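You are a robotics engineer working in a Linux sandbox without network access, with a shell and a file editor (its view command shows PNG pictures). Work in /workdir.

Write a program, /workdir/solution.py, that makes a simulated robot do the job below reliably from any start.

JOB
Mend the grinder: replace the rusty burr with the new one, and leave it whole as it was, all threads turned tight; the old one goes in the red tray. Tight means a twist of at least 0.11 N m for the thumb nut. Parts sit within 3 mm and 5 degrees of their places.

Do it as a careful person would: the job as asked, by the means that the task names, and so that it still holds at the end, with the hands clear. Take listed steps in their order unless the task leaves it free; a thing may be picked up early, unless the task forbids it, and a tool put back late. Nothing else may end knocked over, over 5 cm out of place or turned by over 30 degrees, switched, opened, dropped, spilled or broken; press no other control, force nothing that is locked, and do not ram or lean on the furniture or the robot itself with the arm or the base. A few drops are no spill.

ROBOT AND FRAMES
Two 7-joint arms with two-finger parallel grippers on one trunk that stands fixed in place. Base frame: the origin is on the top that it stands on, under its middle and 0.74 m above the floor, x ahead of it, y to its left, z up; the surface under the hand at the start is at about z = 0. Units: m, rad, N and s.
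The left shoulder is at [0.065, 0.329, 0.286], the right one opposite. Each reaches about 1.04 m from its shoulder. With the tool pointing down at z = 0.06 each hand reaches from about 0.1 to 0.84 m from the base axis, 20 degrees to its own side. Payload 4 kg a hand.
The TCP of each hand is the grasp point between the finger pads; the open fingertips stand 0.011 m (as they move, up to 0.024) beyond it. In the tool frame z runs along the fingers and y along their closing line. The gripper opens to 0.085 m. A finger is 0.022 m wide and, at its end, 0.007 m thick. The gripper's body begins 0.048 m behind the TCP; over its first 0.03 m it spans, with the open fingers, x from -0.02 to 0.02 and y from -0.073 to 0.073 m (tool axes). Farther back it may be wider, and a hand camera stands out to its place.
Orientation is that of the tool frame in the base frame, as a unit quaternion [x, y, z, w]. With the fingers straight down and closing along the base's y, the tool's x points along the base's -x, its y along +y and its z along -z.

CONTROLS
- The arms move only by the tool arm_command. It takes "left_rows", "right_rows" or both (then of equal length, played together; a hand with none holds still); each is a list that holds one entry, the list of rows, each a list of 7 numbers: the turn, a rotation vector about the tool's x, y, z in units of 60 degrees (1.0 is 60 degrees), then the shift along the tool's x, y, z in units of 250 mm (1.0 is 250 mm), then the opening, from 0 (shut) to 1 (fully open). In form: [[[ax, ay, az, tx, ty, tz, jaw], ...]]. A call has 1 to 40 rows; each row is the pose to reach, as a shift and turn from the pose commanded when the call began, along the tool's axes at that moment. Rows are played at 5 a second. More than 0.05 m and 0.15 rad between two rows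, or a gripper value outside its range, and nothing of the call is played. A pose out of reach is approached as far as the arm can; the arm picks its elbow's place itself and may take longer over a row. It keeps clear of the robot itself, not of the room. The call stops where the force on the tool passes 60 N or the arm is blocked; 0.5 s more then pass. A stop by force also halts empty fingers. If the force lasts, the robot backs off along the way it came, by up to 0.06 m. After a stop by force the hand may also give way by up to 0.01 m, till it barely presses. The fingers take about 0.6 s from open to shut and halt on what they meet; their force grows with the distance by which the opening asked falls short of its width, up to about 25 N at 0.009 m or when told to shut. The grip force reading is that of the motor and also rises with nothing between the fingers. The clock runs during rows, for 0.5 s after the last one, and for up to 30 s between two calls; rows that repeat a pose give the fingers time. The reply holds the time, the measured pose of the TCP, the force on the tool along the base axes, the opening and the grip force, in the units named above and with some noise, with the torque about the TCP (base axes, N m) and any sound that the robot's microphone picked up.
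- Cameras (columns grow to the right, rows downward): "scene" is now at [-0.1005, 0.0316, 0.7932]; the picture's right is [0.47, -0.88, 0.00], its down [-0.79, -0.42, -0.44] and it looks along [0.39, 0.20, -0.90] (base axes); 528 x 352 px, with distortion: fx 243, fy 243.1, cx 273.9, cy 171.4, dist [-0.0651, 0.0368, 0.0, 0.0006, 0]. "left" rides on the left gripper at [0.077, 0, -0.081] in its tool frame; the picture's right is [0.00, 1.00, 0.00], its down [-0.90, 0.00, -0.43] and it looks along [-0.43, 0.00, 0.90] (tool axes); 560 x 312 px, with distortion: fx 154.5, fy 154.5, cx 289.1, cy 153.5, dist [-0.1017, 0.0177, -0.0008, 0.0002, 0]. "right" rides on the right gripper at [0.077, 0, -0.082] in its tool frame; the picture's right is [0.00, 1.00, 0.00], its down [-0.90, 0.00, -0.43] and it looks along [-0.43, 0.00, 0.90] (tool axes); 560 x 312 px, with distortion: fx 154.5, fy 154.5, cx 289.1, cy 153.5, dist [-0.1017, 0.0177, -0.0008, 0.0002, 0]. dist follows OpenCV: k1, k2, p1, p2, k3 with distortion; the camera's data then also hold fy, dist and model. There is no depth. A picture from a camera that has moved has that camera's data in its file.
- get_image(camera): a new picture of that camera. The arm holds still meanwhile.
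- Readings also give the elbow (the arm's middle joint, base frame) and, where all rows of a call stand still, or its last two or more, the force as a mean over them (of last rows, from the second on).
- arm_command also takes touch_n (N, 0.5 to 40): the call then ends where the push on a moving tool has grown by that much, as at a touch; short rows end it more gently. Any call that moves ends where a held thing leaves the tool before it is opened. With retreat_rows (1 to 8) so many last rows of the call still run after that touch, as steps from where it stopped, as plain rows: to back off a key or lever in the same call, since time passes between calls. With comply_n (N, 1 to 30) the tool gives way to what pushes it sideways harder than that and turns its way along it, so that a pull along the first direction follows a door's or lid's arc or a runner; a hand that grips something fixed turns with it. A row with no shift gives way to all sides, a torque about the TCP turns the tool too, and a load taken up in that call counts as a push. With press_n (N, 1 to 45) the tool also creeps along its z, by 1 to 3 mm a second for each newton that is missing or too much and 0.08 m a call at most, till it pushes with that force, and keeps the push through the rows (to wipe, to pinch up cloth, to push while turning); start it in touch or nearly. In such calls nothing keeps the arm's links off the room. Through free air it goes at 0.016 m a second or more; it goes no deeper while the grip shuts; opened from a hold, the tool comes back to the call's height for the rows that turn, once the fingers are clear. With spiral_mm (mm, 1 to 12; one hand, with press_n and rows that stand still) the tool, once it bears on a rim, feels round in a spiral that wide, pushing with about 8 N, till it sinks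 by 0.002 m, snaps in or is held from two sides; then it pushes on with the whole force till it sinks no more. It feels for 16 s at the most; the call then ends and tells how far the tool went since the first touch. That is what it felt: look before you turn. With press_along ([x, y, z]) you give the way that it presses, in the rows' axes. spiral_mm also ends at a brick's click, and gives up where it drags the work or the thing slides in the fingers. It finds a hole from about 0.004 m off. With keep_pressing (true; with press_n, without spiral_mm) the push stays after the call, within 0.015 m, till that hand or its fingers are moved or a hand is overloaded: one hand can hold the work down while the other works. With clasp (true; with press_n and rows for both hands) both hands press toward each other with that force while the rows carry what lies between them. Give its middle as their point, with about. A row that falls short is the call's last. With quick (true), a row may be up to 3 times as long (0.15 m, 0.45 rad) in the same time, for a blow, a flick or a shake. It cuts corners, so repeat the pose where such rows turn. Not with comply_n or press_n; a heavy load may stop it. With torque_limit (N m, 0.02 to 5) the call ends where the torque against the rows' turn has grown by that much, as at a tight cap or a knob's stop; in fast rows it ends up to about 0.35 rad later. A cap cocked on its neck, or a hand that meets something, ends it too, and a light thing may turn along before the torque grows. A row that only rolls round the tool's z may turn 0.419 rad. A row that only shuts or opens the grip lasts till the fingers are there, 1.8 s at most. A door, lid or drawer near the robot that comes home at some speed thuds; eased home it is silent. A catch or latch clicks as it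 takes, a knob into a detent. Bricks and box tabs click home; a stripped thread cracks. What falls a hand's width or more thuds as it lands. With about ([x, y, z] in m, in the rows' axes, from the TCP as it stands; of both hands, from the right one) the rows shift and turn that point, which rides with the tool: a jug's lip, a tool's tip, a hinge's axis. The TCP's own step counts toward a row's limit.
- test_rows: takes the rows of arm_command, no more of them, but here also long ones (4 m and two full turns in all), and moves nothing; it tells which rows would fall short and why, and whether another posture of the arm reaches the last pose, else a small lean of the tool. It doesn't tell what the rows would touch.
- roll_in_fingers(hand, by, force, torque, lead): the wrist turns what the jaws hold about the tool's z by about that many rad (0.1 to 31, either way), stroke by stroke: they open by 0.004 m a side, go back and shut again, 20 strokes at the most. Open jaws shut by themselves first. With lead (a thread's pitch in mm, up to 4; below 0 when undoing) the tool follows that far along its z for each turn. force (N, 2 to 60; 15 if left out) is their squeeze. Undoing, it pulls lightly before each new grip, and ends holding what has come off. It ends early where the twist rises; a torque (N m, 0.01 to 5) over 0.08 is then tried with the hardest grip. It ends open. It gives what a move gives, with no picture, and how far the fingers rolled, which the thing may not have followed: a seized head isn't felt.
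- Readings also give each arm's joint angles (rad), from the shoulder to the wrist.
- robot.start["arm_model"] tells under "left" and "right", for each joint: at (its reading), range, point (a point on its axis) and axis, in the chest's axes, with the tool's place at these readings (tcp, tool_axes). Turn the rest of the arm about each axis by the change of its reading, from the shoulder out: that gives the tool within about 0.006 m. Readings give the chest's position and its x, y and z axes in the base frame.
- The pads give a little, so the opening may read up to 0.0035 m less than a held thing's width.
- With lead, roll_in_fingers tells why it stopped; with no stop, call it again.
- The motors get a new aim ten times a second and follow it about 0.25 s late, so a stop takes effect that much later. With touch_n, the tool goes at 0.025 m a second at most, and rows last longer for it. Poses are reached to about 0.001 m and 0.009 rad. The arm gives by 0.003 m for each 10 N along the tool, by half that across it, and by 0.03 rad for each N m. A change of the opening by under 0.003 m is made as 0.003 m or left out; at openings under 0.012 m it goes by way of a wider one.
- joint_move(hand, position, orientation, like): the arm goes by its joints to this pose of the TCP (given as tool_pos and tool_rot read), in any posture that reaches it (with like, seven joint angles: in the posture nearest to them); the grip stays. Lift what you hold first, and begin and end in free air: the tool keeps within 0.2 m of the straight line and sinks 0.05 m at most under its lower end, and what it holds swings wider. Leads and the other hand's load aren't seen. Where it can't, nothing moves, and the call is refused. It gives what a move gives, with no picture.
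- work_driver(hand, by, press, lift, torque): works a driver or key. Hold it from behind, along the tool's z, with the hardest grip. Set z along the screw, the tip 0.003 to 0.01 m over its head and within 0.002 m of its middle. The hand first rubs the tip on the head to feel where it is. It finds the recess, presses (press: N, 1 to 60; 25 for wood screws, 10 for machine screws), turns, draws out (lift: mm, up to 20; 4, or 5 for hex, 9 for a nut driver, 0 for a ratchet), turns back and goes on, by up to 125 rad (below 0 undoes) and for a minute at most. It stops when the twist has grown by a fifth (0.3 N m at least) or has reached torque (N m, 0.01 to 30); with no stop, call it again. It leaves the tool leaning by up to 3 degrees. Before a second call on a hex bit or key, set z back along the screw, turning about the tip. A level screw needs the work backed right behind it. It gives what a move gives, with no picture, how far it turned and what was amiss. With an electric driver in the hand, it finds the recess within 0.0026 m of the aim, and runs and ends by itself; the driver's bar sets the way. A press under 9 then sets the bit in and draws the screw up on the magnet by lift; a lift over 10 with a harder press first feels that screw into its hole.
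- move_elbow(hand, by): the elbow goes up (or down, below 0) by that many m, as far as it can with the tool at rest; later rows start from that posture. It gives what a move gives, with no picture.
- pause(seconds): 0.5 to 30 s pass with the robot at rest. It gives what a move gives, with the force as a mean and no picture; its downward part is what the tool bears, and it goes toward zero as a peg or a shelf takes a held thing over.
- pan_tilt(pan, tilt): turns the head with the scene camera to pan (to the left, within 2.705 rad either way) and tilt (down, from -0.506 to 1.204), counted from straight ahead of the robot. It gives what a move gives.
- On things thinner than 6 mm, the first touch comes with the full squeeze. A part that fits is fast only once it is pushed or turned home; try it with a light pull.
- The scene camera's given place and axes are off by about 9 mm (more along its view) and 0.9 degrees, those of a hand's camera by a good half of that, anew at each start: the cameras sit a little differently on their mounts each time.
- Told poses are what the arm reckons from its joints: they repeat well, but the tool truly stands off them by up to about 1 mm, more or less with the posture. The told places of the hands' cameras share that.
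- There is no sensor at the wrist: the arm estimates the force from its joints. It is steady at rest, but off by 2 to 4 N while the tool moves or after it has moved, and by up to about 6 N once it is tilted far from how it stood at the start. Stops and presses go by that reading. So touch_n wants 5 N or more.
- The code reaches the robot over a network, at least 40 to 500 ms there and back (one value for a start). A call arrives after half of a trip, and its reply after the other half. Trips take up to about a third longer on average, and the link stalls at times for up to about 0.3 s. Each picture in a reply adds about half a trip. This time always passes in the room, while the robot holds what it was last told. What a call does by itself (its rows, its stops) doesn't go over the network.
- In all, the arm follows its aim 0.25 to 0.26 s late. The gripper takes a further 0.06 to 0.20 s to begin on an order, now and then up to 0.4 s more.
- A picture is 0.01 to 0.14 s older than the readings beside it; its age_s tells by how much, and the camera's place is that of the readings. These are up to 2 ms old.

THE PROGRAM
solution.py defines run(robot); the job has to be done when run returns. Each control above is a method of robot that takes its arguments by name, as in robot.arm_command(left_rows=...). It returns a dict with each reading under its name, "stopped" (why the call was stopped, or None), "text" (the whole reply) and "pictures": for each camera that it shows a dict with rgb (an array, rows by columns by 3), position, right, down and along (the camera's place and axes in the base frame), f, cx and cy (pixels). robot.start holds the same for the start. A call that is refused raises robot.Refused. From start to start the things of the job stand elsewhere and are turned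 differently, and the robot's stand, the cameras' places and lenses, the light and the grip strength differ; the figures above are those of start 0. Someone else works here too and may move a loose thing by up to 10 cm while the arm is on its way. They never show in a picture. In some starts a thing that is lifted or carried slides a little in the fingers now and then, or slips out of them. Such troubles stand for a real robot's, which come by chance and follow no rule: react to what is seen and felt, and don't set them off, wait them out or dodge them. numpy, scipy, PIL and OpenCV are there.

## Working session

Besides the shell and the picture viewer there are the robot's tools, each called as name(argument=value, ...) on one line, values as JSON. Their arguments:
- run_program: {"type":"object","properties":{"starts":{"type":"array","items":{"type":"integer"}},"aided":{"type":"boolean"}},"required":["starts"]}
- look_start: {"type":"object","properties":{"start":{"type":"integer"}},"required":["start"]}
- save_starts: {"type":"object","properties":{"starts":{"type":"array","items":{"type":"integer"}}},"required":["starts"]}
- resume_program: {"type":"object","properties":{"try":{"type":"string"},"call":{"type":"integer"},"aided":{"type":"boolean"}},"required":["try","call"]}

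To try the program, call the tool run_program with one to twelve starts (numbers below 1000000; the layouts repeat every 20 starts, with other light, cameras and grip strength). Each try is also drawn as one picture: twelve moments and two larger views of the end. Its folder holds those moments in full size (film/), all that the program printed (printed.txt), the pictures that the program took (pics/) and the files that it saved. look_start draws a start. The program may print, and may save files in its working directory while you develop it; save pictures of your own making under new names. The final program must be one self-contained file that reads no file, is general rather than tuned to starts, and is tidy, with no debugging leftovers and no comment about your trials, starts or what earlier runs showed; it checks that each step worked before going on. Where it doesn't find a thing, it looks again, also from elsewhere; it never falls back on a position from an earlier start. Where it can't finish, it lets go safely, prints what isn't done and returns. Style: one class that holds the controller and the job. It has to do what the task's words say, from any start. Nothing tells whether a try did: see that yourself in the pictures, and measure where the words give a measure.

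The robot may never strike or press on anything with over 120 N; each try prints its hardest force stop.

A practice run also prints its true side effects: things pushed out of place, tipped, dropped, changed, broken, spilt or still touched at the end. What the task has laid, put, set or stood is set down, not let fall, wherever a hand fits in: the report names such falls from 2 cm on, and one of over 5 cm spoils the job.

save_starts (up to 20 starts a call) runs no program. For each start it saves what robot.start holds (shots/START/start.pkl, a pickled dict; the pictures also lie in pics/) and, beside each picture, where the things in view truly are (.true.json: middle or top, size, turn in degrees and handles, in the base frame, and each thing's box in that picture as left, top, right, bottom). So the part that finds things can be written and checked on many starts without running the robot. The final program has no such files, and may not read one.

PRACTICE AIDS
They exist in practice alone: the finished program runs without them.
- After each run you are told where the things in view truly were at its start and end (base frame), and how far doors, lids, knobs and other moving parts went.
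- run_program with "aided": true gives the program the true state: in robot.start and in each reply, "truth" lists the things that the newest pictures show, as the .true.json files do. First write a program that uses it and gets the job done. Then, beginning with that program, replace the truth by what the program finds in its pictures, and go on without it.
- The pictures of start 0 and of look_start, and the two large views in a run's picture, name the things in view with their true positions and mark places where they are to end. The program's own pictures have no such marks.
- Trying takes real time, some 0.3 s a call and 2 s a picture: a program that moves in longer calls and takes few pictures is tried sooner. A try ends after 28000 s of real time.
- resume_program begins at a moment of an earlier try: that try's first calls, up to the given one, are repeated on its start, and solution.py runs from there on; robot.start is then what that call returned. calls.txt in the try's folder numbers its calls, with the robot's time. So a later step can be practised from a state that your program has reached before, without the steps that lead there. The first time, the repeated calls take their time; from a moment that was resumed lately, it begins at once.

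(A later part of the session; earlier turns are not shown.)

```bash
cd /workdir; sed -n 1060,1460p main.py
```

```text
        self.travel(stances[costs.argmin()])
        return self.look()

    def hints(self, part):
        """Places at which a lost part may be, as seen from over its last place and from round about."""
        last, places = self.middle(part), []
        for spot in [last, *(last + circle(0.2, 0, 6)[0][:, :2]), None]:
            if spot is None:
                self.robot.pan_tilt(pan=math.atan2(last[1], last[0] + 0.1), tilt=1.1)
            view = self.look("scene") if spot is None else self.look_down(spot, 0.26)
            for rest in self.identify(view, part, last if spot is None else spot, 0.3)[:8] if view else []:
                if rest.score > 0.35 and all(norm(rest.centre - place) > 0.03 for place in places):
                    places.append(rest.centre)
                    yield rest

    def hunt(self, part):
        """Finds out where and how a lost part lies."""
        best = Record(score=0.4, pose=None)
        for hint in self.hints(part):
            where = self.laid(part, hint, np.array([part.middle, 0, 0.015]))
            view = self.look_down(where, hint.z + 0.11)
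            rests = self.identify(view, part, hint.centre, 0.06 + part.radius) if view else []
            best = max([best, *rests], key=lambda rest: rest.score)
            if best.score > 0.56:
                break
        if best.pose is None and norm(part.pose[:2] - self.mill[:2]) > 0.08:
            raise RuntimeError(f"the {part.name} is nowhere to be seen")
        if best.pose is None or norm(best.pose[:2] - self.mill[:2]) < 0.008 and part is not self.crank:
            best = Record(pose=None, z=part.seat, tilt=0.0)
        part.pose, part.z, part.tilt = best.pose, best.z, best.tilt

    def locate_tray(self, colour, part):
        """Measures a tray from above; gives the heading at which to work in it, and the view."""
        for attempt in range(4):
            near = self.trays[colour]
            yaw = self.best_yaw(part, near, 0.0)[0]
            self.travel(self.viewing(part, near, OVER_MILL + 0.03 * attempt, yaw))
            view = self.look()
            pose, score = self.search(view, TRAY_MARKS[colour], near, span=0.2, step=0.002)
            if score > 0.55:
                self.trays[colour] = pose
                if norm(pose[:2] - near[:2]) < 0.03:
                    return yaw, view
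        raise RuntimeError("a tray can't be made out")

    def shows_on_mill(self, view, part):
        """Whether a part is seen in its place on the spindle."""
        if part is self.crank:
            return self.share(view, part.marks[1], self.mill, part.seat) > 0.5
        if part is self.new:
            return self.share(view, self.rusty.marks[1], self.mill, part.seat) < 0.3
        return self.share(view, part.marks[0], self.mill, part.seat) > 0.5

    # ---------------------------------------------------------------- handling

    def seize(self, part, before, grip):
        """Comes down gently to a grip and shuts the fingers; tells whether they have the part."""
        if self.lower(before) < 0.002 and self.lower(grip) < 0.003:
            if self.reading["stopped"]:
                self.move(self.here + rise(0.002))
            part.off = (self.here[:3] - grip[:3]) @ heading(grip[3])
            self.set_jaws(0.0)
            if self.holds(part):
                self.held = part
                return True
            self.set_jaws(part.opening)
        self.misses.append(grip)
        return False

    def take_upright(self, part):
        """Grips a part that is on the spindle or stands loose; tells whether that worked."""
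        self.opening = part.opening
        if part.pose is None:
            yaw, pose, over = self.locate_mill(part)[0], self.mill, OVER_MILL
            if part is self.nut and self.nut_top is None:
                self.nut_top = self.feel_nut(yaw)
        else:
            yaw, pose = self.locate_part(part), part.pose
            if yaw is None:
                return False
            over = self.clearance(part, yaw)
        grip = self.gripping(part, pose, part.z, yaw)
        if over + part.hold > self.here[2] + 0.01:
            self.move(at_height(self.here, over + part.hold))
        self.move(at_height(grip, over + part.hold))
        if not self.seize(part, grip + rise(0.015), grip):
            self.move(at_height(self.here, over + part.hold))
            return False
        if part is self.crank:
            part.turn = math.pi * round(abs(wrap(yaw - pose[2])) / math.pi)
        return True

    def set_right(self, part):
        """Picks up a fallen part and lays it on a bare spot, tipped toward upright if there is room."""
        _, before, grip, lean, points = min(self.pinches(part), key=lambda pinch: pinch[0])
        points = (points - grip[:3]) @ tool_axes(grip) @ tool_axes(np.r_[0, 0, 0, 0, lean]).T
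        ahead, aside, _ = -(points.min(0) + points.max(0)) / 2
        load = Record(name=part.name, radius=part.radius + 0.01, hold=-points[:, 2].min(), ahead=ahead,
                      aside=aside, lean=lean, middle=0.0, turn=0.0, opening=part.opening + 0.006,
                      width=part.width + 0.002, play=0.008)
        self.opening = load.opening
        self.travel(at_height(before, OVER_MILL + 0.03))
        seized = self.seize(load, before, grip)
        self.move(self.here + before - grip if self.here[2] < before[2] else self.here,
                  at_height(before, OVER_MILL + 0.03), step=0.02)
        if seized:
            spot, yaw = self.free_spot(load)
            self.travel(self.gripping(load, spot, OVER_TABLE, yaw))
            if not self.set_down(load, spot, 0.0, yaw):
                self.lay_aside(load)
            part.pose = load.pose - np.r_[part.middle * heading(load.pose[2])[:2], 0]

    def grasp(self, part):
        """Finds a part wherever it is, stands it up if it has toppled, and grips it."""
        for _ in range(8):
            lost = part.tilt is None
            if lost:
                self.hunt(part)
            if not part.tilt and self.take_upright(part):
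                return
            if part.pose is not None:
                if lost:
                    self.set_right(part)
                part.tilt = None
        raise RuntimeError(f"the {part.name} can't be gripped")

    def let_go(self, part, over):
        self.set_jaws(part.opening)
        self.move(at_height(self.here, over + part.hold))

    def pull_off(self, part):
        """Draws the held part straight up off the spindle."""
        clear = min(self.here[2] + SPINDLE_TOP + 0.004 - part.seat, OVER_MILL + part.hold)
        if not self.move(at_height(self.here, clear), step=0.008):
            raise RuntimeError(f"the {part.name} doesn't come off the spindle")

    def set_down(self, part, pose, z, yaw):
        """Stands the held part at a place below; tells whether it met the ground there."""
        rest = self.gripping(part, pose, z, yaw)
        self.move(rest + rise(max(self.here[2] - rest[2], OVER_TABLE)), rest + rise(0.04))
        if self.land(rest - rise(0.004)) > 0.02:
            self.move(rest + rise(OVER_TABLE))
            return False
        part.pose, part.z = np.array(pose), z
        self.let_go(part, OVER_TABLE)
        return True

    def is_bare(self, view, part, pose):
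        """Whether the table shows at a place, as far as the hand and its load let it be seen."""
        kinds = self.without_robot(view)
        foot = self.here[:3] - self.gripping(part, np.zeros(2), 0.0, self.here[3])[:3]
        for z in (-0.015, 0.015, 0.045):
            rim = self.placed(circle(part.radius + 0.004, z, x=part.middle), [*foot[:2], pose[2]], foot[2])
            self.paint_over(view, kinds, rim[0])
        points = np.concatenate([self.placed(circle(k * (part.radius + 0.008), 0.0, x=part.middle), pose)[0]
                                 for k in (0.3, 0.7, 1.0)])
        return self.sample(view, ~np.isin(kinds, [TABLE, UNSEEN]), points).mean() < 0.08

    def lay_aside(self, part):
        """Stands the held part on a bare piece of the table."""
        for attempt in range(4):
            spot, yaw = self.free_spot(part)
            self.travel(self.viewing(part, spot, OVER_MILL - 0.06, yaw))
            if (attempt or self.is_bare(self.look(), part, spot)) and self.set_down(part, spot, 0.0, yaw):
                return
            self.blocked.append((*spot[:2], 0.03, 0.04))
        raise RuntimeError(f"there is no room for the {part.name}")

    def scrap(self, part):
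        """Stands the held part in the middle of the red tray; tells whether it is seen in there."""
        for _ in range(3):
            yaw, view = self.locate_tray(RED, part)
            rim = self.find_square(view, RIM_MARKS, self.trays[RED], 0.02)
            if self.set_down(part, self.trays[RED] if rim is None else rim, TRAY_FLOOR, yaw):
                self.move(self.viewing(part, part.pose, OVER_TABLE + 0.03, yaw))
                view = self.look()
                if (self.share(view, (circle(0.011, 0.015), [WOOD]), part.pose) > 0.3
                        and self.share(view, (circle(0.032, 0.004), [TABLE]), part.pose) < 0.2):
                    return True
                part.tilt = None
                return False
        raise RuntimeError(f"the {part.name} can't be set down in the red tray")

    def put_on(self, part, seat):
        """Slides the held part down the spindle; tells whether its foot came to bear at that height."""
        yaw = self.locate_mill(part)[0]
        self.move(self.gripping(part, self.mill, OVER_MILL, yaw))
        if part is self.nut:
            self.twist(self.stroke_range()[1])
            yaw = self.here[3]
        home = self.gripping(part, self.mill, seat, yaw)
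        self.line_up(self.gripping(part, self.mill, SPINDLE_TOP + 0.017, yaw))
        slack = 0.0025 if part is self.nut else 0.005
        height = self.land(home)
        if part in (self.ring, self.hopper):
            for nudge in [*circle(0.0012, 0, 5)[0], *circle(0.0025, 0, 8)[0]]:
                if height > slack:
                    self.move(self.here + rise(0.004))
                    self.line_up(at_height(home + np.r_[nudge, 0, 0], self.here[2]))
                    height = self.land(home + np.r_[nudge, 0, 0])
        else:
            for _ in range(3):
                if height > slack:
                    self.feel_for_hole()
                    height = self.land(at_height(self.here, home[2]))
        return -math.inf < height <= slack

    def build_in(self, part):
        """Puts the held part in its place on the spindle and lets go of it there."""
        if not self.put_on(part, part.seat):
            self.move(at_height(self.here, OVER_MILL + part.hold), step=0.008)
            self.lay_aside(part)
            return False
        part.pose, part.z = None, part.seat
        self.let_go(part, OVER_MILL)
        return self.shows_on_mill(self.locate_mill(part)[1], part)

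    def nut_is_free(self):
        """Tries the held nut with a light pull, and lets it back if it is on its thread."""
        start, force = self.here.copy(), self.reading[f"{self.hand}_ft_force"][2]
        for pull in (0.0025, 0.005):
            self.move(start + rise(pull))
            if (start[2] + pull - self.here[2] > 0.0012
                    or force - self.reading[f"{self.hand}_ft_force"][2] > 4):
                self.move(self.here - rise(0.0025))
                return False
        return True

    def feel_nut(self, yaw):
        """The height at which the shut fingers touch the top of the nut."""
        above = self.gripping(self.nut, self.mill, OVER_MILL, yaw)
        self.set_jaws(0.0)
        self.move(above)
        self.lower(above - rise(0.04))
        top = self.here[2]
        self.move(above)
        self.set_jaws(self.nut.opening)
        return top

    def wind_back(self, yaw):
        """Lets go of the nut on its thread and rolls round it to a heading."""
        self.set_jaws(self.nut.opening)
        grip = self.gripping(self.nut, self.mill, self.nut.z, self.stroke_range().mean())
        path = self.steps([grip])
        if self.poised(path, sway=1.5) < len(path) or abs(self.joints[2]) > 1.4:
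            self.swing_to(grip)
            self.move(at_height(grip, OVER_MILL + self.nut.hold))
            self.lower(grip)
        self.twist(yaw)
        if norm(self.here[:3] - grip[:3]) > 0.0008:
            self.move(np.r_[grip[:3], self.here[3:]])

    def stroke(self, yaw, **options):
        """Grips the nut and turns it toward a heading; tells the angle."""
        if not self.held:
            self.set_jaws(0.0)
            if not self.holds(self.nut):
                raise LookupError("the thumb nut isn't between the fingers")
            self.held = self.nut
        start = self.here[:2]
        angle = self.twist(yaw, PITCH, **options)
        self.mill[:2] = (start + self.here[:2]) / 2
        self.nut.z = max(self.nut.z + PITCH * angle / math.tau, self.nut.seat)
        return abs(angle)

    def unscrew(self):
        """Turns the held nut stroke by stroke until it comes off."""
        (low, high), turned = self.stroke_range(), 0.0
        while turned < MOST_TURNS * math.tau:
            turned += max(self.stroke(high), 1.0)
            if self.nut.z > self.nut.seat + 2 * PITCH and self.nut_is_free():
                return
            self.wind_back(low)
        raise RuntimeError("the thumb nut doesn't come off")

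    def screw_on(self, nut):
        """Starts the held nut on its thread and turns it tight; tells whether it is right down."""
        for _ in range(3):
            if self.put_on(nut, nut.seat + 0.0065):
                nut.z = self.here[2] - nut.hold
                self.stroke(self.stroke_range()[0], torque_limit=TIGHT)
                if not self.nut_is_free():
                    break
            self.move(at_height(self.here, OVER_MILL + nut.hold))
        else:
            self.lay_aside(nut)
            return False
        (low, high), turned, nut.pose = self.stroke_range(), 0.0, None
        while turned < MOST_TURNS * math.tau:
            self.wind_back(high)
            turned += max(self.stroke(low, torque_limit=TIGHT), 1.0)
            if self.reading["stopped"] and self.tighten():
                self.let_go(nut, OVER_MILL)
                return self.feel_nut(self.locate_mill(nut)[0]) < self.nut_top + 0.0025
        raise RuntimeError("the thumb nut doesn't get tight")

    def tighten(self):
        """Tries the nut with the full twist, twice over; tells whether it stood."""
        self.wind_back(self.stroke_range().mean() + 0.3)
        for _ in range(2):
            self.take_stock(self.robot.roll_in_fingers(
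                hand=self.hand, by=1.2, force=25, torque=TIGHT, lead=1000 * PITCH))
            if "rose to the torque" not in self.reading["text"]:
                return False
        return True

    def shift(self, part, deliver):
        """Takes a part from where it is and hands it to a step; goes after it if it slips."""
        self.misses = []
        for _ in range(8):
            try:
                self.grasp(part)
                if part is self.nut and part.pose is None:
                    self.unscrew()
                if part.pose is None:
                    self.pull_off(part)
                if deliver(part) is not False:
                    return
            except LookupError as loss:
                print(f"{loss}; looking for it")
                self.recover(part)
        raise RuntimeError(f"the {part.name} can't be brought to its place")

    def recover(self, part):
        """Notes where a part was lost, unless it is seen to have dropped back onto the spindle."""
        fell = np.r_[self.here[:2], self.here[3] - part.turn]
        self.let_go(part, max(OVER_MILL, self.here[2] - part.hold))
        part.pose, part.tilt = fell, None
        if norm(fell[:2] - self.mill[:2]) < 0.08:
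            view = self.locate_mill(part)[1]
            if part is not self.rusty and self.shows_on_mill(view, part):
                part.pose, part.z, part.tilt = None, part.seat + 4 * PITCH * (part is self.nut), 0.0

    # ----------------------------------------------------------------- the job

    def prepare(self):
        self.survey()
        self.choose_hand()
        self.take_up(self.hand)
        self.stow("left" if self.hand == "right" else "right")
        self.calibrate()

    def fetch_new_burr(self):
        self.locate_tray(BLUE, self.new)
        self.new.pose, self.new.z = self.trays[BLUE].copy(), TRAY_FLOOR
        self.shift(self.new, self.build_in)

    def withdraw(self):
        """Sets down what the hand still holds, and lifts the hand clear."""
        if self.here is None:
            return
        try:
            if self.held:
                self.lay_aside(self.held)
        except (RuntimeError, LookupError, self.robot.Refused):
            if self.held:
                self.land(at_height(self.here, self.held.hold))
        self.set_jaws(min(self.gap + 0.012, JAW_SPAN))
        self.move(self.here + rise(max(OVER_LEAFLET - self.here[2], 0)))

    def run(self):
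        outer = [self.nut, self.crank, self.cover, self.hopper, self.ring]
        steps = [("find the things", self.prepare, ())]
        steps += [(f"take off the {part.name}", self.shift, (part, self.lay_aside)) for part in outer]
        steps += [("put the rusty burr in the red tray", self.shift, (self.rusty, self.scrap)),
                  ("put in the new burr", self.fetch_new_burr, ())]
        steps += [(f"put back the {part.name}", self.shift, (part, self.build_in)) for part in outer[:0:-1]]
        steps += [("screw the thumb nut tight", self.shift, (self.nut, self.screw_on))]
        try:
            while steps:
                steps[0][1](*steps[0][2])
                steps.pop(0)
            print("The grinder is mended.")
        except (RuntimeError, self.robot.Refused) as trouble:
            print(f"Stopped: {trouble}. Not done: {'; '.join(step[0] for step in steps)}.")
        self.withdraw()


def run(robot):
    GrinderMender(robot).run()
```

```bash
cd /workdir; cat dbg.py; echo -----; cat x1.py; echo -----; cat lg.sh; echo ----; cat m2.py; echo ----; cat vis.py; ls runs | tail -15
```

```text
# ======================= development wrapper =======================
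import time as _time, traceback as _tb
np.set_printoptions(precision=4, suppress=True, linewidth=200)
_TN = {"thumb nut": "thumb nut", "crank": "mill crank", "cover": "hopper cover", "hopper": "mill hopper",
       "ring burr": "ring burr", "rusty burr": "rusty burr", "new burr": "new burr"}
_LOG = open("log.txt", "w")
def _log(self, *a, loud=False):
    s = "%6.1f " % self.reading.get("time", 0) + " ".join(str(x) for x in a)
    _LOG.write(s + "\n"); _LOG.flush()
    if loud: print(s)
def _truth(self, name):
    for t in _LAST[0].get("truth") or []:
        if t["name"] == name: return t
def _fmt(x):
    if isinstance(x, Record): return getattr(x, "name", "rec")
    if isinstance(x, np.ndarray) and x.ndim > 1: return "arr"
    if isinstance(x, (tuple, list)): return "(" + ", ".join(_fmt(y) for y in x) + ")"
    if isinstance(x, (float, np.floating)): return "%.4f" % x
    if callable(x): return x.__name__
    return str(x)
def _wrap(name, post=None, pre=True):
    f = getattr(GrinderMender, name)
    def g(self, *a, **k):
        if pre: _log(self, ">", name, _fmt(a), k or "")
        r = f(self, *a, **k)
        if post: post(self, r, *a, **k)
        return r
    g.__name__ = name
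    setattr(GrinderMender, name, g)
def _ret(name):
    return lambda self, r, *a, **k: _log(self, "  <", name, _fmt(r))
_NPIC = [0]
def _p_look(self, r, *a, **k):
    _NPIC[0] += 1
    _log(self, "  look", _NPIC[0], r.camera, "here", self.here, "joints", np.round(self.joints, 2))
    if self.held:
        t = _truth(self, _TN[self.held.name])
        if t and not hasattr(self.held, "tilt"):
            _log(self, "  LOAD", t["centre"], t.get("tilt"), t["foot_top_z"], "gap %.4f" % self.gap)
        elif t:
            c = np.array(t["centre"]); yaw = self.here[3]; p = self.held
            foot = self.here[:3] - (p.ahead + p.off) * heading(yaw) - p.aside * heading(yaw + math.pi / 2) + p.middle * heading(yaw - p.turn)
            d = c - foot
            _log(self, "  INHAND", p.name, "ahead %.1f aside %.1f foot %.1f tilt %s gap %.4f" % (1000 * d @ heading(yaw), 1000 * d @ heading(yaw + math.pi / 2), 1000 * (t["foot_top_z"][0] - self.here[2] + p.hold), t.get("tilt"), self.gap),
                 "yawerr %.1f" % math.degrees(wrap(math.radians(t["yaw"]) - yaw + p.turn)) if p is self.crank else "")
def _p_mill(self, r, *a, **k):
    t = _truth(self, "coffee grinder")
    _log(self, "  MILL", self.mill, *(["err mm", np.round(1000 * (self.mill[:2] - t["centre"][:2]), 1), "deg %.1f" % math.degrees(wrap(self.mill[2] - math.radians(t["yaw"])))] if t else []))
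def _p_part(self, r, part):
    t = _truth(self, _TN[part.name])
    _log(self, "  PART", part.name, r, part.pose, *(["err mm", np.round(1000 * (self.middle(part) - t["centre"][:2]), 1), "tilt", t.get("tilt"), "deg %.1f" % math.degrees(wrap(part.pose[2] - math.radians(t["yaw"])))] if t else []))
def _p_stock(self, r, reading, goal=None, yaw=None):
    h = self.hand
    txt = reading["text"]
    extra = [l for l in txt.split("\n") if not l.startswith(("left_", "right_", "time", "chest", "head", "truth"))]
    _log(self, "    @", self.here, "ok" if r else "NO", "F", np.round(reading[h + "_ft_force"], 1), "gap %.4f" % self.gap, "q", np.round(self.joints, 2),
         "" if r or goal is None else "goal %s" % goal, reading.get("stopped") or "", " | ".join(extra)[:260] if not r else "")
_wrap("look", _p_look, pre=False)
_wrap("locate_mill", _p_mill); _wrap("calibrate", lambda s, r: (_p_mill(s, r), _log(s, "mount", s.mounts[s.hand])))
_wrap("locate_part", _p_part)
def _p_ident(self, r, view, part, near, span):
    t = _truth(self, _TN[part.name])
    _log(self, "  IDENT", part.name, "near", np.round(near, 3), " ; ".join("%.2f %s z%.3f t%.0f" % (x.score, np.round(x.pose, 3), x.z, math.degrees(x.tilt)) for x in r[:3]),
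         "TRUE", t and (t["centre"], t.get("tilt"), t["yaw"], t["foot_top_z"]))
_wrap("identify", _p_ident, pre=False)
def _p_hunt(self, r, part):
    t = _truth(self, _TN[part.name])
    _log(self, "HUNT", part.name, None if part.pose is None else np.round(part.pose, 3), part.z, "tilt %.0f" % math.degrees(part.tilt), "true", t and (t["centre"], t.get("tilt")), loud=True)
_wrap("hunt", _p_hunt)
_ts = GrinderMender.take_stock
def _take_stock(self, reading, goal=None, yaw=None):
    try:
        r = _ts(self, reading, goal, yaw)
    except LookupError:
        _p_stock(self, False, reading, goal, yaw); raise
    _p_stock(self, r, reading, goal, yaw)
    if "leant" in reading["text"] or "would meet" in reading["text"]:
        _log(self, "WARN", [l for l in reading["text"].split("\n") if "leant" in l or "would meet" in l][0][:150], loud=True)
    return r
GrinderMender.take_stock = _take_stock
_po = GrinderMender.poised
def _poised(self, path, sway=0.9):
    r = _po(self, path, sway)
    if r < len(path): _log(self, "  unpoised at", r, "of", len(path), path[r], sway)
    return r
GrinderMender.poised = _poised
for _n in ("search", "measure", "solve_mount", "shows_on_mill", "stroke_range", "free_spot", "lower", "nut_is_free", "choose_hand", "put_on", "tighten", "feel_nut", "is_bare", "joint_move", "land", "seize", "clearance", "take_upright", "scrap", "build_in", "screw_on"):
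    _wrap(_n, _ret(_n), pre=_n in ("put_on", "tighten", "seize", "take_upright", "scrap", "build_in", "screw_on"))
for _n in ("grasp", "pull_off", "lay_aside", "set_right", "look_down", "unscrew", "recover", "feel_for_hole", "swing_to", "stow", "withdraw", "locate_tray", "set_down"):
    _wrap(_n)
_wrap("shift", lambda s, r, part, deliver: _log(s, "done", part.name, deliver.__name__))
_LAST = [{}]
class _Proxy:
    def __init__(self, robot): self._r = robot
    def __getattr__(self, k): return getattr(self._r, k)
    def get_image(self, **k):
        _LAST[0] = self._r.get_image(**k)
        return _LAST[0]
def run(robot):
    m = GrinderMender(_Proxy(robot))
    try:
        m.run()
    except Exception:
        _log(m, _tb.format_exc(), loud=True)
    _log(m, "end; cpu %.0f" % _time.process_time(), m.hand, loud=True)
-----

# ---- drop experiment: every part is let fall once on its way out
_lay = GrinderMender.lay_aside
_DROPPED = set()
def _drop(self, part):
    spot, yaw = self.free_spot(part)
    over = self.gripping(part, spot, OVER_MILL, yaw)
    way = self.mill[:2] - spot[:2]; way = np.r_[way / norm(way), 0, 0, 0]
    self.travel(over + 0.05 * way)
    path = self.steps([over - 0.04 * way], 0.03)
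    rows = [[0., 0., 0., *map(float, (p[:3] - self.here[:3]) @ self.axes / 0.25), (part.width + 0.006) / JAW_SPAN] for p in path]
    self.held = None; self.opening = part.width + 0.006
    self.take_stock(self.robot.arm_command(**{self.hand + "_rows": [rows]}), path[-1])
    raise LookupError("dropped " + part.name)
def _once(f):
    def g(self, part):
        if part.name not in _DROPPED:
            _DROPPED.add(part.name); _drop(self, part)
        return f(self, part)
    g.__name__ = f.__name__
    return g
for _n in ("lay_aside", "scrap", "build_in"):
    setattr(GrinderMender, _n, _once(getattr(GrinderMender, _n)))
_fn = GrinderMender.fetch_new_burr
def _fetch(self):
    _fn(self)
    raise RuntimeError("end of experiment")
GrinderMender.fetch_new_burr = _fetch
-----
#!/bin/bash
# lg.sh run t0 t1 [grep -v pattern]
awk -v a=$2 -v b=$3 '$1+0>=a && $1+0<=b' runs/$1/log.txt | grep -v -E "${4:-< (search|measure|clearance|stroke_range)}" | sed -E 's/ +/ /g; s/\[ /[/g; s/ \]/]/g' | cut -c1-${W:-210}
----
from main import *
import pickle,sys,time,functools
from vis import load
from multiprocessing import Pool
TN={"thumb nut":"thumb nut","mill crank":"crank","hopper cover":"cover","mill hopper":"hopper","ring burr":"ring burr","rusty burr":"rusty burr","new burr":"new burr"}
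cv2.setNumThreads(1)
class M(GrinderMender):
    def without_robot(self,view):
        if getattr(self,'ready',0):
            k=view.kinds.copy(); k[int(view.picture['cy'])+15:]=UNSEEN; return k
        return super().without_robot(view)
@functools.cache
def setup(d):
    s=int(d.split('start')[1]); m=M(Record(start=pickle.load(open(f'shots/{s}/start.pkl','rb')))); m.survey()
    l=[l for l in open(d+'/log.txt') if ' MILL ' in l][-1]; m.mill=np.array([float(x) for x in l.split('[')[1].split(']')[0].split()]); m.ready=1
    return m
def job(o):
    f,t,mount=o; m=setup(f.split('/pics')[0]); m.mounts['left']=mount; view=m.develop('left',load(f)); part=[p for p in m.parts if p.name==TN[t['name']]][0]; c=np.array(t['centre'])
    t0=time.process_time(); far=view.eye[2]>0.25
    R=m.identify(view,part,c+[0.04,-0.03,0],0.3) if far else m.identify(view,part,c,0.06+part.radius); dt=time.process_time()-t0
    tag='%-6s %-10s %s t%3d'%(f[14:].replace('/pics','').split('_')[0],part.name,'far ' if far else 'near',t['tilt'])
    if not R: return tag+' NONE',0
    err=lambda r:1000*norm(m.laid(part,r,np.array([part.middle,0,t['size'][2]/2]))[:2]-c[:2])
    r=R[0]; oth=[x for x in R if err(x)>30]; good=[k for k,x in enumerate(R) if err(x)<30]
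    ok=err(r)<(20 if far else 5) and (far or abs(abs(math.degrees(r.tilt))-t['tilt'])<20)
    return tag+' -> %4.0f z%.3f %.2f err %3.0f rank %s other %s %.1fs'%(math.degrees(r.tilt),r.z,r.score,err(r),good[:1],'%.2f'%oth[0].score if oth else '-',dt),ok and r.score>0.58 and not (oth and oth[0].score>0.56)
if __name__=='__main__':
    D=sorted(pickle.load(open('drops.pkl','rb')),key=lambda o:(o[1]['name'],o[1]['tilt']))
    with Pool(2) as p: res=p.map(job,D,1)
    for t,ok in res:
        if not ok: print(t)
    print(sum(ok for _,ok in res),len(res)); open('m2.txt','w').write('\n'.join(t for t,_ in res))
----
import math, json, glob, pickle
import numpy as np, cv2
from types import SimpleNamespace as NS
from scipy import ndimage, optimize

def load(f):
    c=json.load(open(f.replace('.png','.json'))); c={k:(np.array(v) if isinstance(v,list) else v) for k,v in c.items()}
    c['rgb']=cv2.imread(f)[...,::-1].copy(); return c
def rotv(v): return cv2.Rodrigues(np.asarray(v,float))[0]
def heading(a): return np.stack([np.cos(a),np.sin(a),np.zeros_like(a,dtype=float)],-1)
def make_view(pic,mount=np.zeros(6)):
    v=NS(pic=pic,rgb=pic['rgb'].astype(np.float32)); aim(v,mount); return v
def aim(v,mount):
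    A=np.array([v.pic[k] for k in ('right','down','along')],float)
    v.eye=np.asarray(v.pic['position'])+mount[:3]@A; v.axes=rotv(mount[3:])@A
def project(v,P):
    q=(P-v.eye)@v.axes.T; c=v.pic
    z=np.maximum(q[...,2],1e-3); x,y=q[...,0]/z,q[...,1]/z; r=x*x+y*y
    k1,k2,p1,p2,k3=c['dist']; s=1+r*(k1+r*(k2+r*k3))
    u=c['cx']+c['f']*(x*s+2*p1*x*y+p2*(r+2*x*x)); w=c['cy']+c['fy']*(y*s+p1*(r+2*y*y)+2*p2*x*y)
    return np.where(r<7,u,-9),w
def sample(v,img,P):
    u,w=project(v,P); sh=u.shape
    u=np.clip(u,-9,9999).astype(np.float32).reshape(-1,sh[-1]); w=np.clip(w,-9,9999).astype(np.float32).reshape(-1,sh[-1])
    return ndimage.map_coordinates(img,[w,u],order=1,cval=np.nan).reshape(sh)
RG=np.float32([1,-1,0]); RB=np.float32([1,0,-1]); DARK=np.float32([-.4,-.5,-.1])
def circle(r,z,ch,n=90,c=(0,0),lo=0,hi=2*math.pi):
    N=heading(np.linspace(lo,hi,n,endpoint=False)); return NS(p=r*N+[c[0],c[1],z],n=N,ch=ch)
def square(h,z,ch,ts):
    N=np.repeat(heading(np.arange(4)*math.pi/2),len(ts),0); T=np.c_[-N[:,1],N[:,0],N[:,2]]
    return NS(p=h*N+np.tile(ts,4)[:,None]*T+[0,0,z],n=N,ch=ch)
def posed(e,pose):
    R=rotv([0,0,pose[2]]); return e.p@R.T+[pose[0],pose[1],0],e.n@R.T
def edges(v,e,pose,reach):
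    P,N=posed(e,pose); px=np.linalg.norm(P.mean(0)-v.eye)/v.pic['f']
    k=int(3*reach)+6; t=np.arange(-k,k+1)*px/3
    prof=sample(v,v.rgb@e.ch,P[:,None]+t[:,None]*N[:,None])
    g=np.nan_to_num(-ndimage.gaussian_filter1d(prof,2.0,axis=1,order=1))[:,5:-5]*3
    i=g[:,1:-1].argmax(1)+1; r=np.arange(len(g)); a,b,c=g[r,i-1],g[r,i],g[r,i+1]
    ok=(b>a)&(b>=c)&(b>0)
    d=t[5:-5][i]+px/3*np.where(ok,0.5*(a-c)/np.minimum(a-2*b+c,-1e-6),0)
    w=np.where(ok,np.minimum(b/max(np.percentile(b,60),2),1),0)**2
    return P,N,d,w,px,b
def fit(v,E,pose,reaches=(3,2,1.5)):
    pose=np.array(pose,float); grow=np.zeros(len(E))
    for reach in reaches:
        J,D,W=[],[],[]
        for k,e in enumerate(E):
            P,N,d,w,px,b=edges(v,e,pose,reach); L=P-[pose[0],pose[1],0]
            j=np.zeros((len(P),3+len(E))); j[:,:2]=N[:,:2]; j[:,2]=L[:,0]*N[:,1]-L[:,1]*N[:,0]; j[:,3+k]=1
            J.append(j/px); D.append(d/px); W.append(w)
        J,D,W=np.vstack(J),np.concatenate(D),np.concatenate(W); x=np.zeros(J.shape[1])
        for s in (2,1,.6,.4,.4):
            w=W/(1+((D-J@x)/s)**2)**2
            x=np.linalg.solve((J.T*w)@J+np.diag([1e4,1e4,10]+[3e5]*len(E)),J.T@(w*D))
        pose+=x[:3]
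    return pose,x[3:],np.mean((np.abs(D-J@x)<0.6)&(W>0.1))
def search(v,E,pose,span,step,turns=(0,)):
    o=np.arange(-span,span+step/2,step); G=np.stack(np.meshgrid(o,o,[0]),-1).reshape(-1,1,3); best=[]
    for a in turns:
        s=0
        for e in E:
            P,N=posed(e,np.add(pose,[0,0,a])); P,N=P[::3],N[::3]; img=cv2.GaussianBlur(v.rgb@e.ch,(0,0),0.8)
            d=max(step*0.7,1.2*np.linalg.norm(P.mean(0)-v.eye)/v.pic['f'])
            g=np.nan_to_num(sample(v,img,G+P-d*N)-sample(v,img,G+P+d*N))
            s=s+np.tanh(g/20).mean(1)/len(E)
        i=s.argmax(); best.append((s[i],*(np.add(pose,[G[i,0,0],G[i,0,1],a]))))
    b=max(best); return np.array(b[1:]),b[0]
022_start3
022_start8
022_start9
023_start0
023_start1
023_start10
023_start12
023_start15
023_start2
023_start3
023_start4
023_start5
023_start6
023_start7
023_start8
```

```bash
cd /workdir; ./lg.sh 023_start8 0 5000 | cut -c1-220 | tail -90
```

```text
 700.0 look 45 left here [0.2764 0.1658 0.2597 1.7398 0.] joints [0.44 -0.03 -0.19 2.05 -0.01 1.12 0.77]
 700.0 IDENT hopper near [0.288 0.101] 0.77 [0.107 0.001 5.079] z0.000 t68 ; 0.55 [0.078 -0.011 0.] z0.000 t0 TRUE ([0.087, -0.008, 0.035], 68, 126.0, [-0.031, 0.102])
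 700.0 > look_down ([0.1151 0.2012], 0.2600) 
 705.4 @ [0.1799 0.2103 0.2598 0.148 0.] ok F [1.2 -1.1 -0.4] gap 0.0240 q [0.66 -0.3 -0.08 2.25 -0.03 1.18 2.27] 
 705.4 look 46 left here [0.1799 0.2103 0.2598 0.148 0.] joints [0.66 -0.3 -0.08 2.25 -0.03 1.18 2.27]
 705.4 IDENT hopper near [0.115 0.201] 0.80 [0.108 0.002 5.079] z0.000 t68 ; 0.33 [0.074 -0.011 0.] z0.000 t0 TRUE ([0.087, -0.008, 0.035], 68, 126.0, [-0.031, 0.102])
 705.4 > look_down ([-0.0581 0.1012], 0.2600) 
 709.7 @ [0.1247 0.1564 0.2607 0.2957 0.5] ok F [0.4 0.8 0.6] gap 0.0240 q [0.62 -0.05 0.06 2.2 -0.38 1.34 2.43] 
 709.7 look 47 left here [0.1247 0.1564 0.2607 0.2957 0.5] joints [0.62 -0.05 0.06 2.2 -0.38 1.34 2.43]
 709.7 IDENT hopper near [-0.058 0.101] 0.68 [0.108 0.001 5.079] z0.000 t68 ; 0.49 [-0.067 0.016 3.508] z0.000 t68 ; 0.44 [-0.082 0.049 0.] z0.000 t0 TRUE ([0.087, -0.008, 0.035], 68, 126.0, [-0.031, 0.102])
 709.7 > look_down ([-0.0722 0.0287 0.033], 0.1100) 
 709.7 unpoised at 3 of 20 [0.0716 0.135 0.2205 0.7922 0.5] 0.9
 709.7 > swing_to ([-0.1416 0.1331 0.11 2.1576 0.5]) 
 729.3 < joint_move True
 729.3 @ [-0.1417 0.1333 0.2546 2.1576 0.5] ok F [1.6 -1.1 -1.2] gap 0.0240 q [2.78 0.09 -0.12 2.09 0.52 1.2 -2.16] 
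 730.9 @ [-0.1408 0.1334 0.1098 2.1576 0.5] ok F [0. -1.3 -0.7] gap 0.0240 q [2.75 0.43 -0.17 2.32 0.81 0.78 -2.63] 
 730.9 look 48 left here [-0.1408 0.1334 0.1098 2.1576 0.5] joints [2.75 0.43 -0.17 2.32 0.81 0.78 -2.63]
 730.9 IDENT hopper near [-0.077 0.042 0.039] 0.44 [-0.114 0.058 1.623] z0.000 t68 ; 0.26 [-0.108 0.07 0.] z0.000 t0 TRUE ([0.087, -0.008, 0.035], 68, 126.0, [-0.031, 0.102])
 730.9 > look_down ([-0.1955 -0.0896 0.033], 0.1100) 
 736.4 @ [-0.2033 0.0347 0.1108 1.6255 0.5] ok F [0.5 -1.1 1.3] gap 0.0240 q [2.63 0.44 -0.01 2.27 1.16 0.5 -2.18] 
 736.4 look 49 left here [-0.2033 0.0347 0.1108 1.6255 0.5] joints [2.63 0.44 -0.01 2.27 1.16 0.5 -2.18]
 736.4 IDENT hopper near [-0.186 -0.1 0.039] 0.29 [-0.179 -0.107 0.] z0.000 t0 ; 0.27 [-0.177 -0.108 3.246] z0.000 t68 TRUE ([0.087, -0.008, 0.035], 68, 126.0, [-0.031, 0.102])
 736.4 > look_down ([-0.0581 -0.0988], 0.2600) 
 736.4 unpoised at 10 of 24 [-0.1414 0.1021 0.215 0.9379 0.5] 0.9
 736.4 > swing_to ([0.1091 -0.0074 0.26 0.5004 0.5]) 
 740.9 @ [-0.2023 0.0357 0.3645 1.6255 0.5] ok F [-0.4 -1.3 -2.3] gap 0.0240 q [2.32 0.01 -0.32 1.78 0.49 1.16 -1.28] 
 750.7 < joint_move True
 750.7 @ [0.1097 -0.0075 0.3649 0.5004 0.5] ok F [-1.2 1.1 -0.3] gap 0.0240 q [0.95 0.04 -0.03 1.76 -0.5 1.42 1.76] 
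 752.1 @ [0.1086 -0.0073 0.2604 0.5004 0.5] ok F [-0.2 0.3 0.8] gap 0.0240 q [0.93 0.14 -0.05 2.01 -0.55 1.11 1.94] 
 752.1 look 50 left here [0.1086 -0.0073 0.2604 0.5004 0.5] joints [0.93 0.14 -0.05 2.01 -0.55 1.11 1.94]
 752.1 IDENT hopper near [-0.058 -0.099] 0.43 [0.108 0.002 5.079] z0.000 t68 ; 0.43 [-0.07 -0.201 6.021] z0.000 t68 ; 0.34 [-0.08 -0.086 3.142] z0.000 t68 TRUE ([0.087, -0.008, 0.035], 68, 126.0, [-0.031, 0.102
 752.1 > look_down ([-0.0735 -0.2145 0.033], 0.1100) 
 760.2 @ [0.0449 -0.1742 0.1102 0.3288 0.5] ok F [-0.6 0.7 0.8] gap 0.0240 q [1.21 0.68 -0.14 1.73 -0.6 0.79 1.93] 
 760.2 look 51 left here [0.0449 -0.1742 0.1102 0.3288 0.5] joints [1.21 0.68 -0.14 1.73 -0.6 0.79 1.93]
 760.2 IDENT hopper near [-0.077 -0.228 0.039] 0.35 [-0.065 -0.261 3.56] z0.000 t68 ; 0.29 [-0.136 -0.158 3.142] z0.000 t68 ; 0.28 [-0.083 -0.223 0.] z0.000 t0 TRUE ([0.087, -0.008, 0.035], 68, 126.0, [-0.031, 
 760.2 > look_down ([0.1151 -0.1988], 0.2600) 
 766.3 @ [0.1469 -0.1416 0.2597 1.0697 0.] ok F [-0.3 -1.7 -1.3] gap 0.0240 q [1.57 0.44 0.27 1.45 -0.12 1.26 0.79] 
 766.3 look 52 left here [0.1469 -0.1416 0.2597 1.0697 0.] joints [1.57 0.44 0.27 1.45 -0.12 1.26 0.79]
 766.3 IDENT hopper near [0.115 -0.199] 0.61 [0.11 -0.003 4.974] z0.000 t68 ; 0.50 [0.077 -0.011 0.] z0.000 t0 ; 0.31 [-0.06 -0.194 5.864] z0.000 t68 TRUE ([0.087, -0.008, 0.035], 68, 126.0, [-0.031, 0.102])
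 766.3 > look_down ([0.2883 -0.0988], 0.2600) 
 771.5 @ [0.2829 -0.0338 0.2597 1.6515 0.] ok F [-0.7 -1.7 0.2] gap 0.0240 q [1.36 0.34 0.47 1.64 -0.16 1.21 0.64] 
 771.5 look 53 left here [0.2829 -0.0338 0.2597 1.6515 0.] joints [1.36 0.34 0.47 1.64 -0.16 1.21 0.64]
 771.5 IDENT hopper near [0.288 -0.099] 0.77 [0.106 0.001 5.079] z0.000 t68 ; 0.40 [0.073 -0.009 0.] z0.000 t0 ; 0.33 [0.297 -0.09 1.518] z0.062 t68 TRUE ([0.087, -0.008, 0.035], 68, 126.0, [-0.031, 0.102])
 771.5 look 54 scene here [0.2829 -0.0338 0.2597 1.6515 0.] joints [1.36 0.34 0.47 1.64 -0.16 1.21 0.64]
 771.5 IDENT hopper near [0.115 0.001] 0.48 [0.096 0.005 5.079] z0.000 t68 ; 0.46 [0.066 -0.008 0.] z0.000 t0 ; 0.46 [-0.122 0.075 1.728] z0.000 t68 TRUE ([0.087, -0.008, 0.035], 68, 126.0, [-0.031, 0.102])
 771.5 > look_down ([-0.1086 0.0771 0.033], 0.1100) 
 771.5 unpoised at 7 of 24 [0.1764 0.1279 0.215 1.7979 0.2188] 0.9
 771.5 > swing_to ([-0.1591 0.1918 0.11 1.9861 0.5]) 
 791.8 < joint_move True
 791.8 @ [-0.1598 0.1921 0.255 1.9861 0.5] ok F [1.9 -0.2 -0.1] gap 0.0240 q [3. 0.05 -0.13 2.12 0.49 1.22 -2.21] 
 793.5 @ [-0.1584 0.1917 0.1095 1.9861 0.5] ok F [0.8 -0.5 0.6] gap 0.0240 q [2.84 0.43 -0.36 2.35 0.84 0.84 -2.76] 
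 793.5 look 55 left here [-0.1584 0.1917 0.1095 1.9861 0.5] joints [2.84 0.43 -0.36 2.35 0.84 0.84 -2.76]
 793.5 IDENT hopper near [-0.095 0.079 0.039] 0.36 [-0.137 0.107 1.571] z0.000 t68 ; 0.28 [-0.134 0.129 0.] z0.000 t0 TRUE ([0.087, -0.008, 0.035], 68, 126.0, [-0.031, 0.102])
 793.5 HUNT hopper [0.12 -0.006 4.765] 0.0 tilt 68 true ([0.087, -0.008, 0.035], 68)
 793.5 > set_right (hopper) 
 801.2 @ [0.1006 -0.0504 0.2201 3.194 -0.4363] ok F [-0.1 -0.2 0.1] gap 0.0240 q [1.65 0.42 0.7 1.82 -0.65 1.33 -0.73] 
 801.2 > seize (hopper, [0.1006 -0.0499 0.0947 3.194 -0.4363], [0.0837 -0.0508 0.0585 3.194 -0.4363]) 
 807.4 @ [0.1011 -0.0497 0.1 3.1902 -0.4355] NO F [-0.7 -0.8 0.7] gap 0.0240 q [1.56 0.64 0.62 1.96 -0.85 1.09 -0.47] goal [0.1006 -0.0499 0.0947 3.194 -0.4363] stopped in row 4 (left hand): the force on the to
 807.4 < lower 0.0053
 807.4 < seize False
 809.8 @ [0.1004 -0.0498 0.2201 3.194 -0.4363] ok F [-0.8 1.5 0.] gap 0.0240 q [1.65 0.42 0.7 1.83 -0.66 1.31 -0.74] 
 809.8 > hunt (hopper) 
 809.8 > look_down ([0.1197 -0.0056], 0.2600) 
 813.1 @ [0.1081 0.0593 0.2597 1.7385 0.] ok F [0. 0.1 -0.5] gap 0.0240 q [1.83 -0.03 0.43 2.05 0.02 1.12 -0.] 
 813.1 look 56 left here [0.1081 0.0593 0.2597 1.7385 0.] joints [1.83 -0.03 0.43 2.05 0.02 1.12 -0.]
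 813.1 IDENT hopper near [0.12 -0.006] 0.72 [0.111 -0.001 5.027] z0.000 t68 ; 0.43 [0.078 -0.012 0.] z0.000 t0 ; 0.38 [-0.077 0.079 0.] z0.000 t0 TRUE ([0.087, -0.008, 0.035], 68, 126.0, [-0.031, 0.102])
 813.1 > look_down ([0.0977 -0.0054 0.033], 0.1100) 
 820.3 @ [0.1487 0.0349 0.1098 0.6751 0.] ok F [0.6 -0.2 -0.2] gap 0.0240 q [1.63 0.35 0.44 2.25 -0.26 0.6 1.48] 
 820.3 look 57 left here [0.1487 0.0349 0.1098 0.6751 0.] joints [1.63 0.35 0.44 2.25 -0.26 0.6 1.48]
 820.3 IDENT hopper near [0.084 -0.01 0.039] 0.64 [0.113 -0.001 4.922] z0.000 t68 ; 0.34 [0.079 -0.01 0.] z0.000 t0 TRUE ([0.087, -0.008, 0.035], 68, 126.0, [-0.031, 0.102])
 820.3 HUNT hopper [0.113 -0.001 4.922] 0.0 tilt 68 true ([0.087, -0.008, 0.035], 68)
 820.3 > set_right (hopper) 
 820.3 unpoised at 21 of 24 [0.1004 0.0412 0.215 3.0962 -0.3948] 0.9
 820.3 > swing_to ([0.0831 0.0369 0.22 3.351 -0.4363]) 
 824.1 @ [0.1482 0.0352 0.255 0.6751 0.] ok F [-0.1 0.2 -0.1] gap 0.0240 q [1.71 0.05 0.46 1.99 -0.03 1.1 1.23] 
 831.7 < joint_move True
 831.7 @ [0.0828 0.0364 0.2551 3.351 -0.4363] ok F [0.3 1.3 -0.2] gap 0.0240 q [1.07 0.1 0.02 2.04 -0.45 1.18 -1.05] 
 832.7 @ [0.0841 0.0377 0.2199 3.351 -0.4363] ok F [-1.5 0.5 0.9] gap 0.0240 q [1.06 0.15 0.02 2.11 -0.48 1.07 -0.98] 
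 832.7 > seize (hopper, [0.0831 0.0369 0.0947 3.351 -0.4363], [0.0665 0.0334 0.0585 3.351 -0.4363]) 
 838.7 @ [0.0826 0.0373 0.0954 3.351 -0.4363] ok F [-0.9 0.5 3.8] gap 0.0240 q [1. 0.45 -0.06 2.29 -0.68 0.65 -0.68] 
 838.7 < lower 0.0007
 840.1 @ [0.0826 0.0367 0.0954 3.3535 -0.4361] NO F [-0.9 0.4 1.3] gap 0.0240 q [1. 0.45 -0.06 2.29 -0.68 0.65 -0.68] goal [0.0665 0.0334 0.0585 3.351 -0.4363] stopped in row 1 (left hand): the force on the too
 841.5 @ [0.0817 0.0369 0.094 3.3492 -0.4359] NO F [-0.5 0.2 0.2] gap 0.0240 q [1. 0.45 -0.07 2.29 -0.68 0.64 -0.67] goal [0.0665 0.0334 0.0585 3.351 -0.4363] stopped in row 1 (left hand): the force on the tool
 841.5 < lower 0.0355
 841.5 < seize False
 843.7 @ [0.0828 0.0365 0.2202 3.351 -0.4363] ok F [-0.7 0.7 -1.3] gap 0.0240 q [1.04 0.15 -0.02 2.11 -0.48 1.06 -0.99] 
 843.7 > withdraw () 
 845.2 @ [0.0836 0.0364 0.2198 3.351 -0.4363] ok F [-0.6 0.6 -1.4] gap 0.0360 q [1.04 0.15 -0.01 2.11 -0.48 1.07 -0.99] 
 846.6 @ [0.0836 0.0367 0.3004 3.351 -0.4363] ok F [-2. -1.4 -2.4] gap 0.0360 q [1.03 0.04 -0.02 1.94 -0.43 1.32 -1.12] 
 846.6 end; cpu 143 left
```

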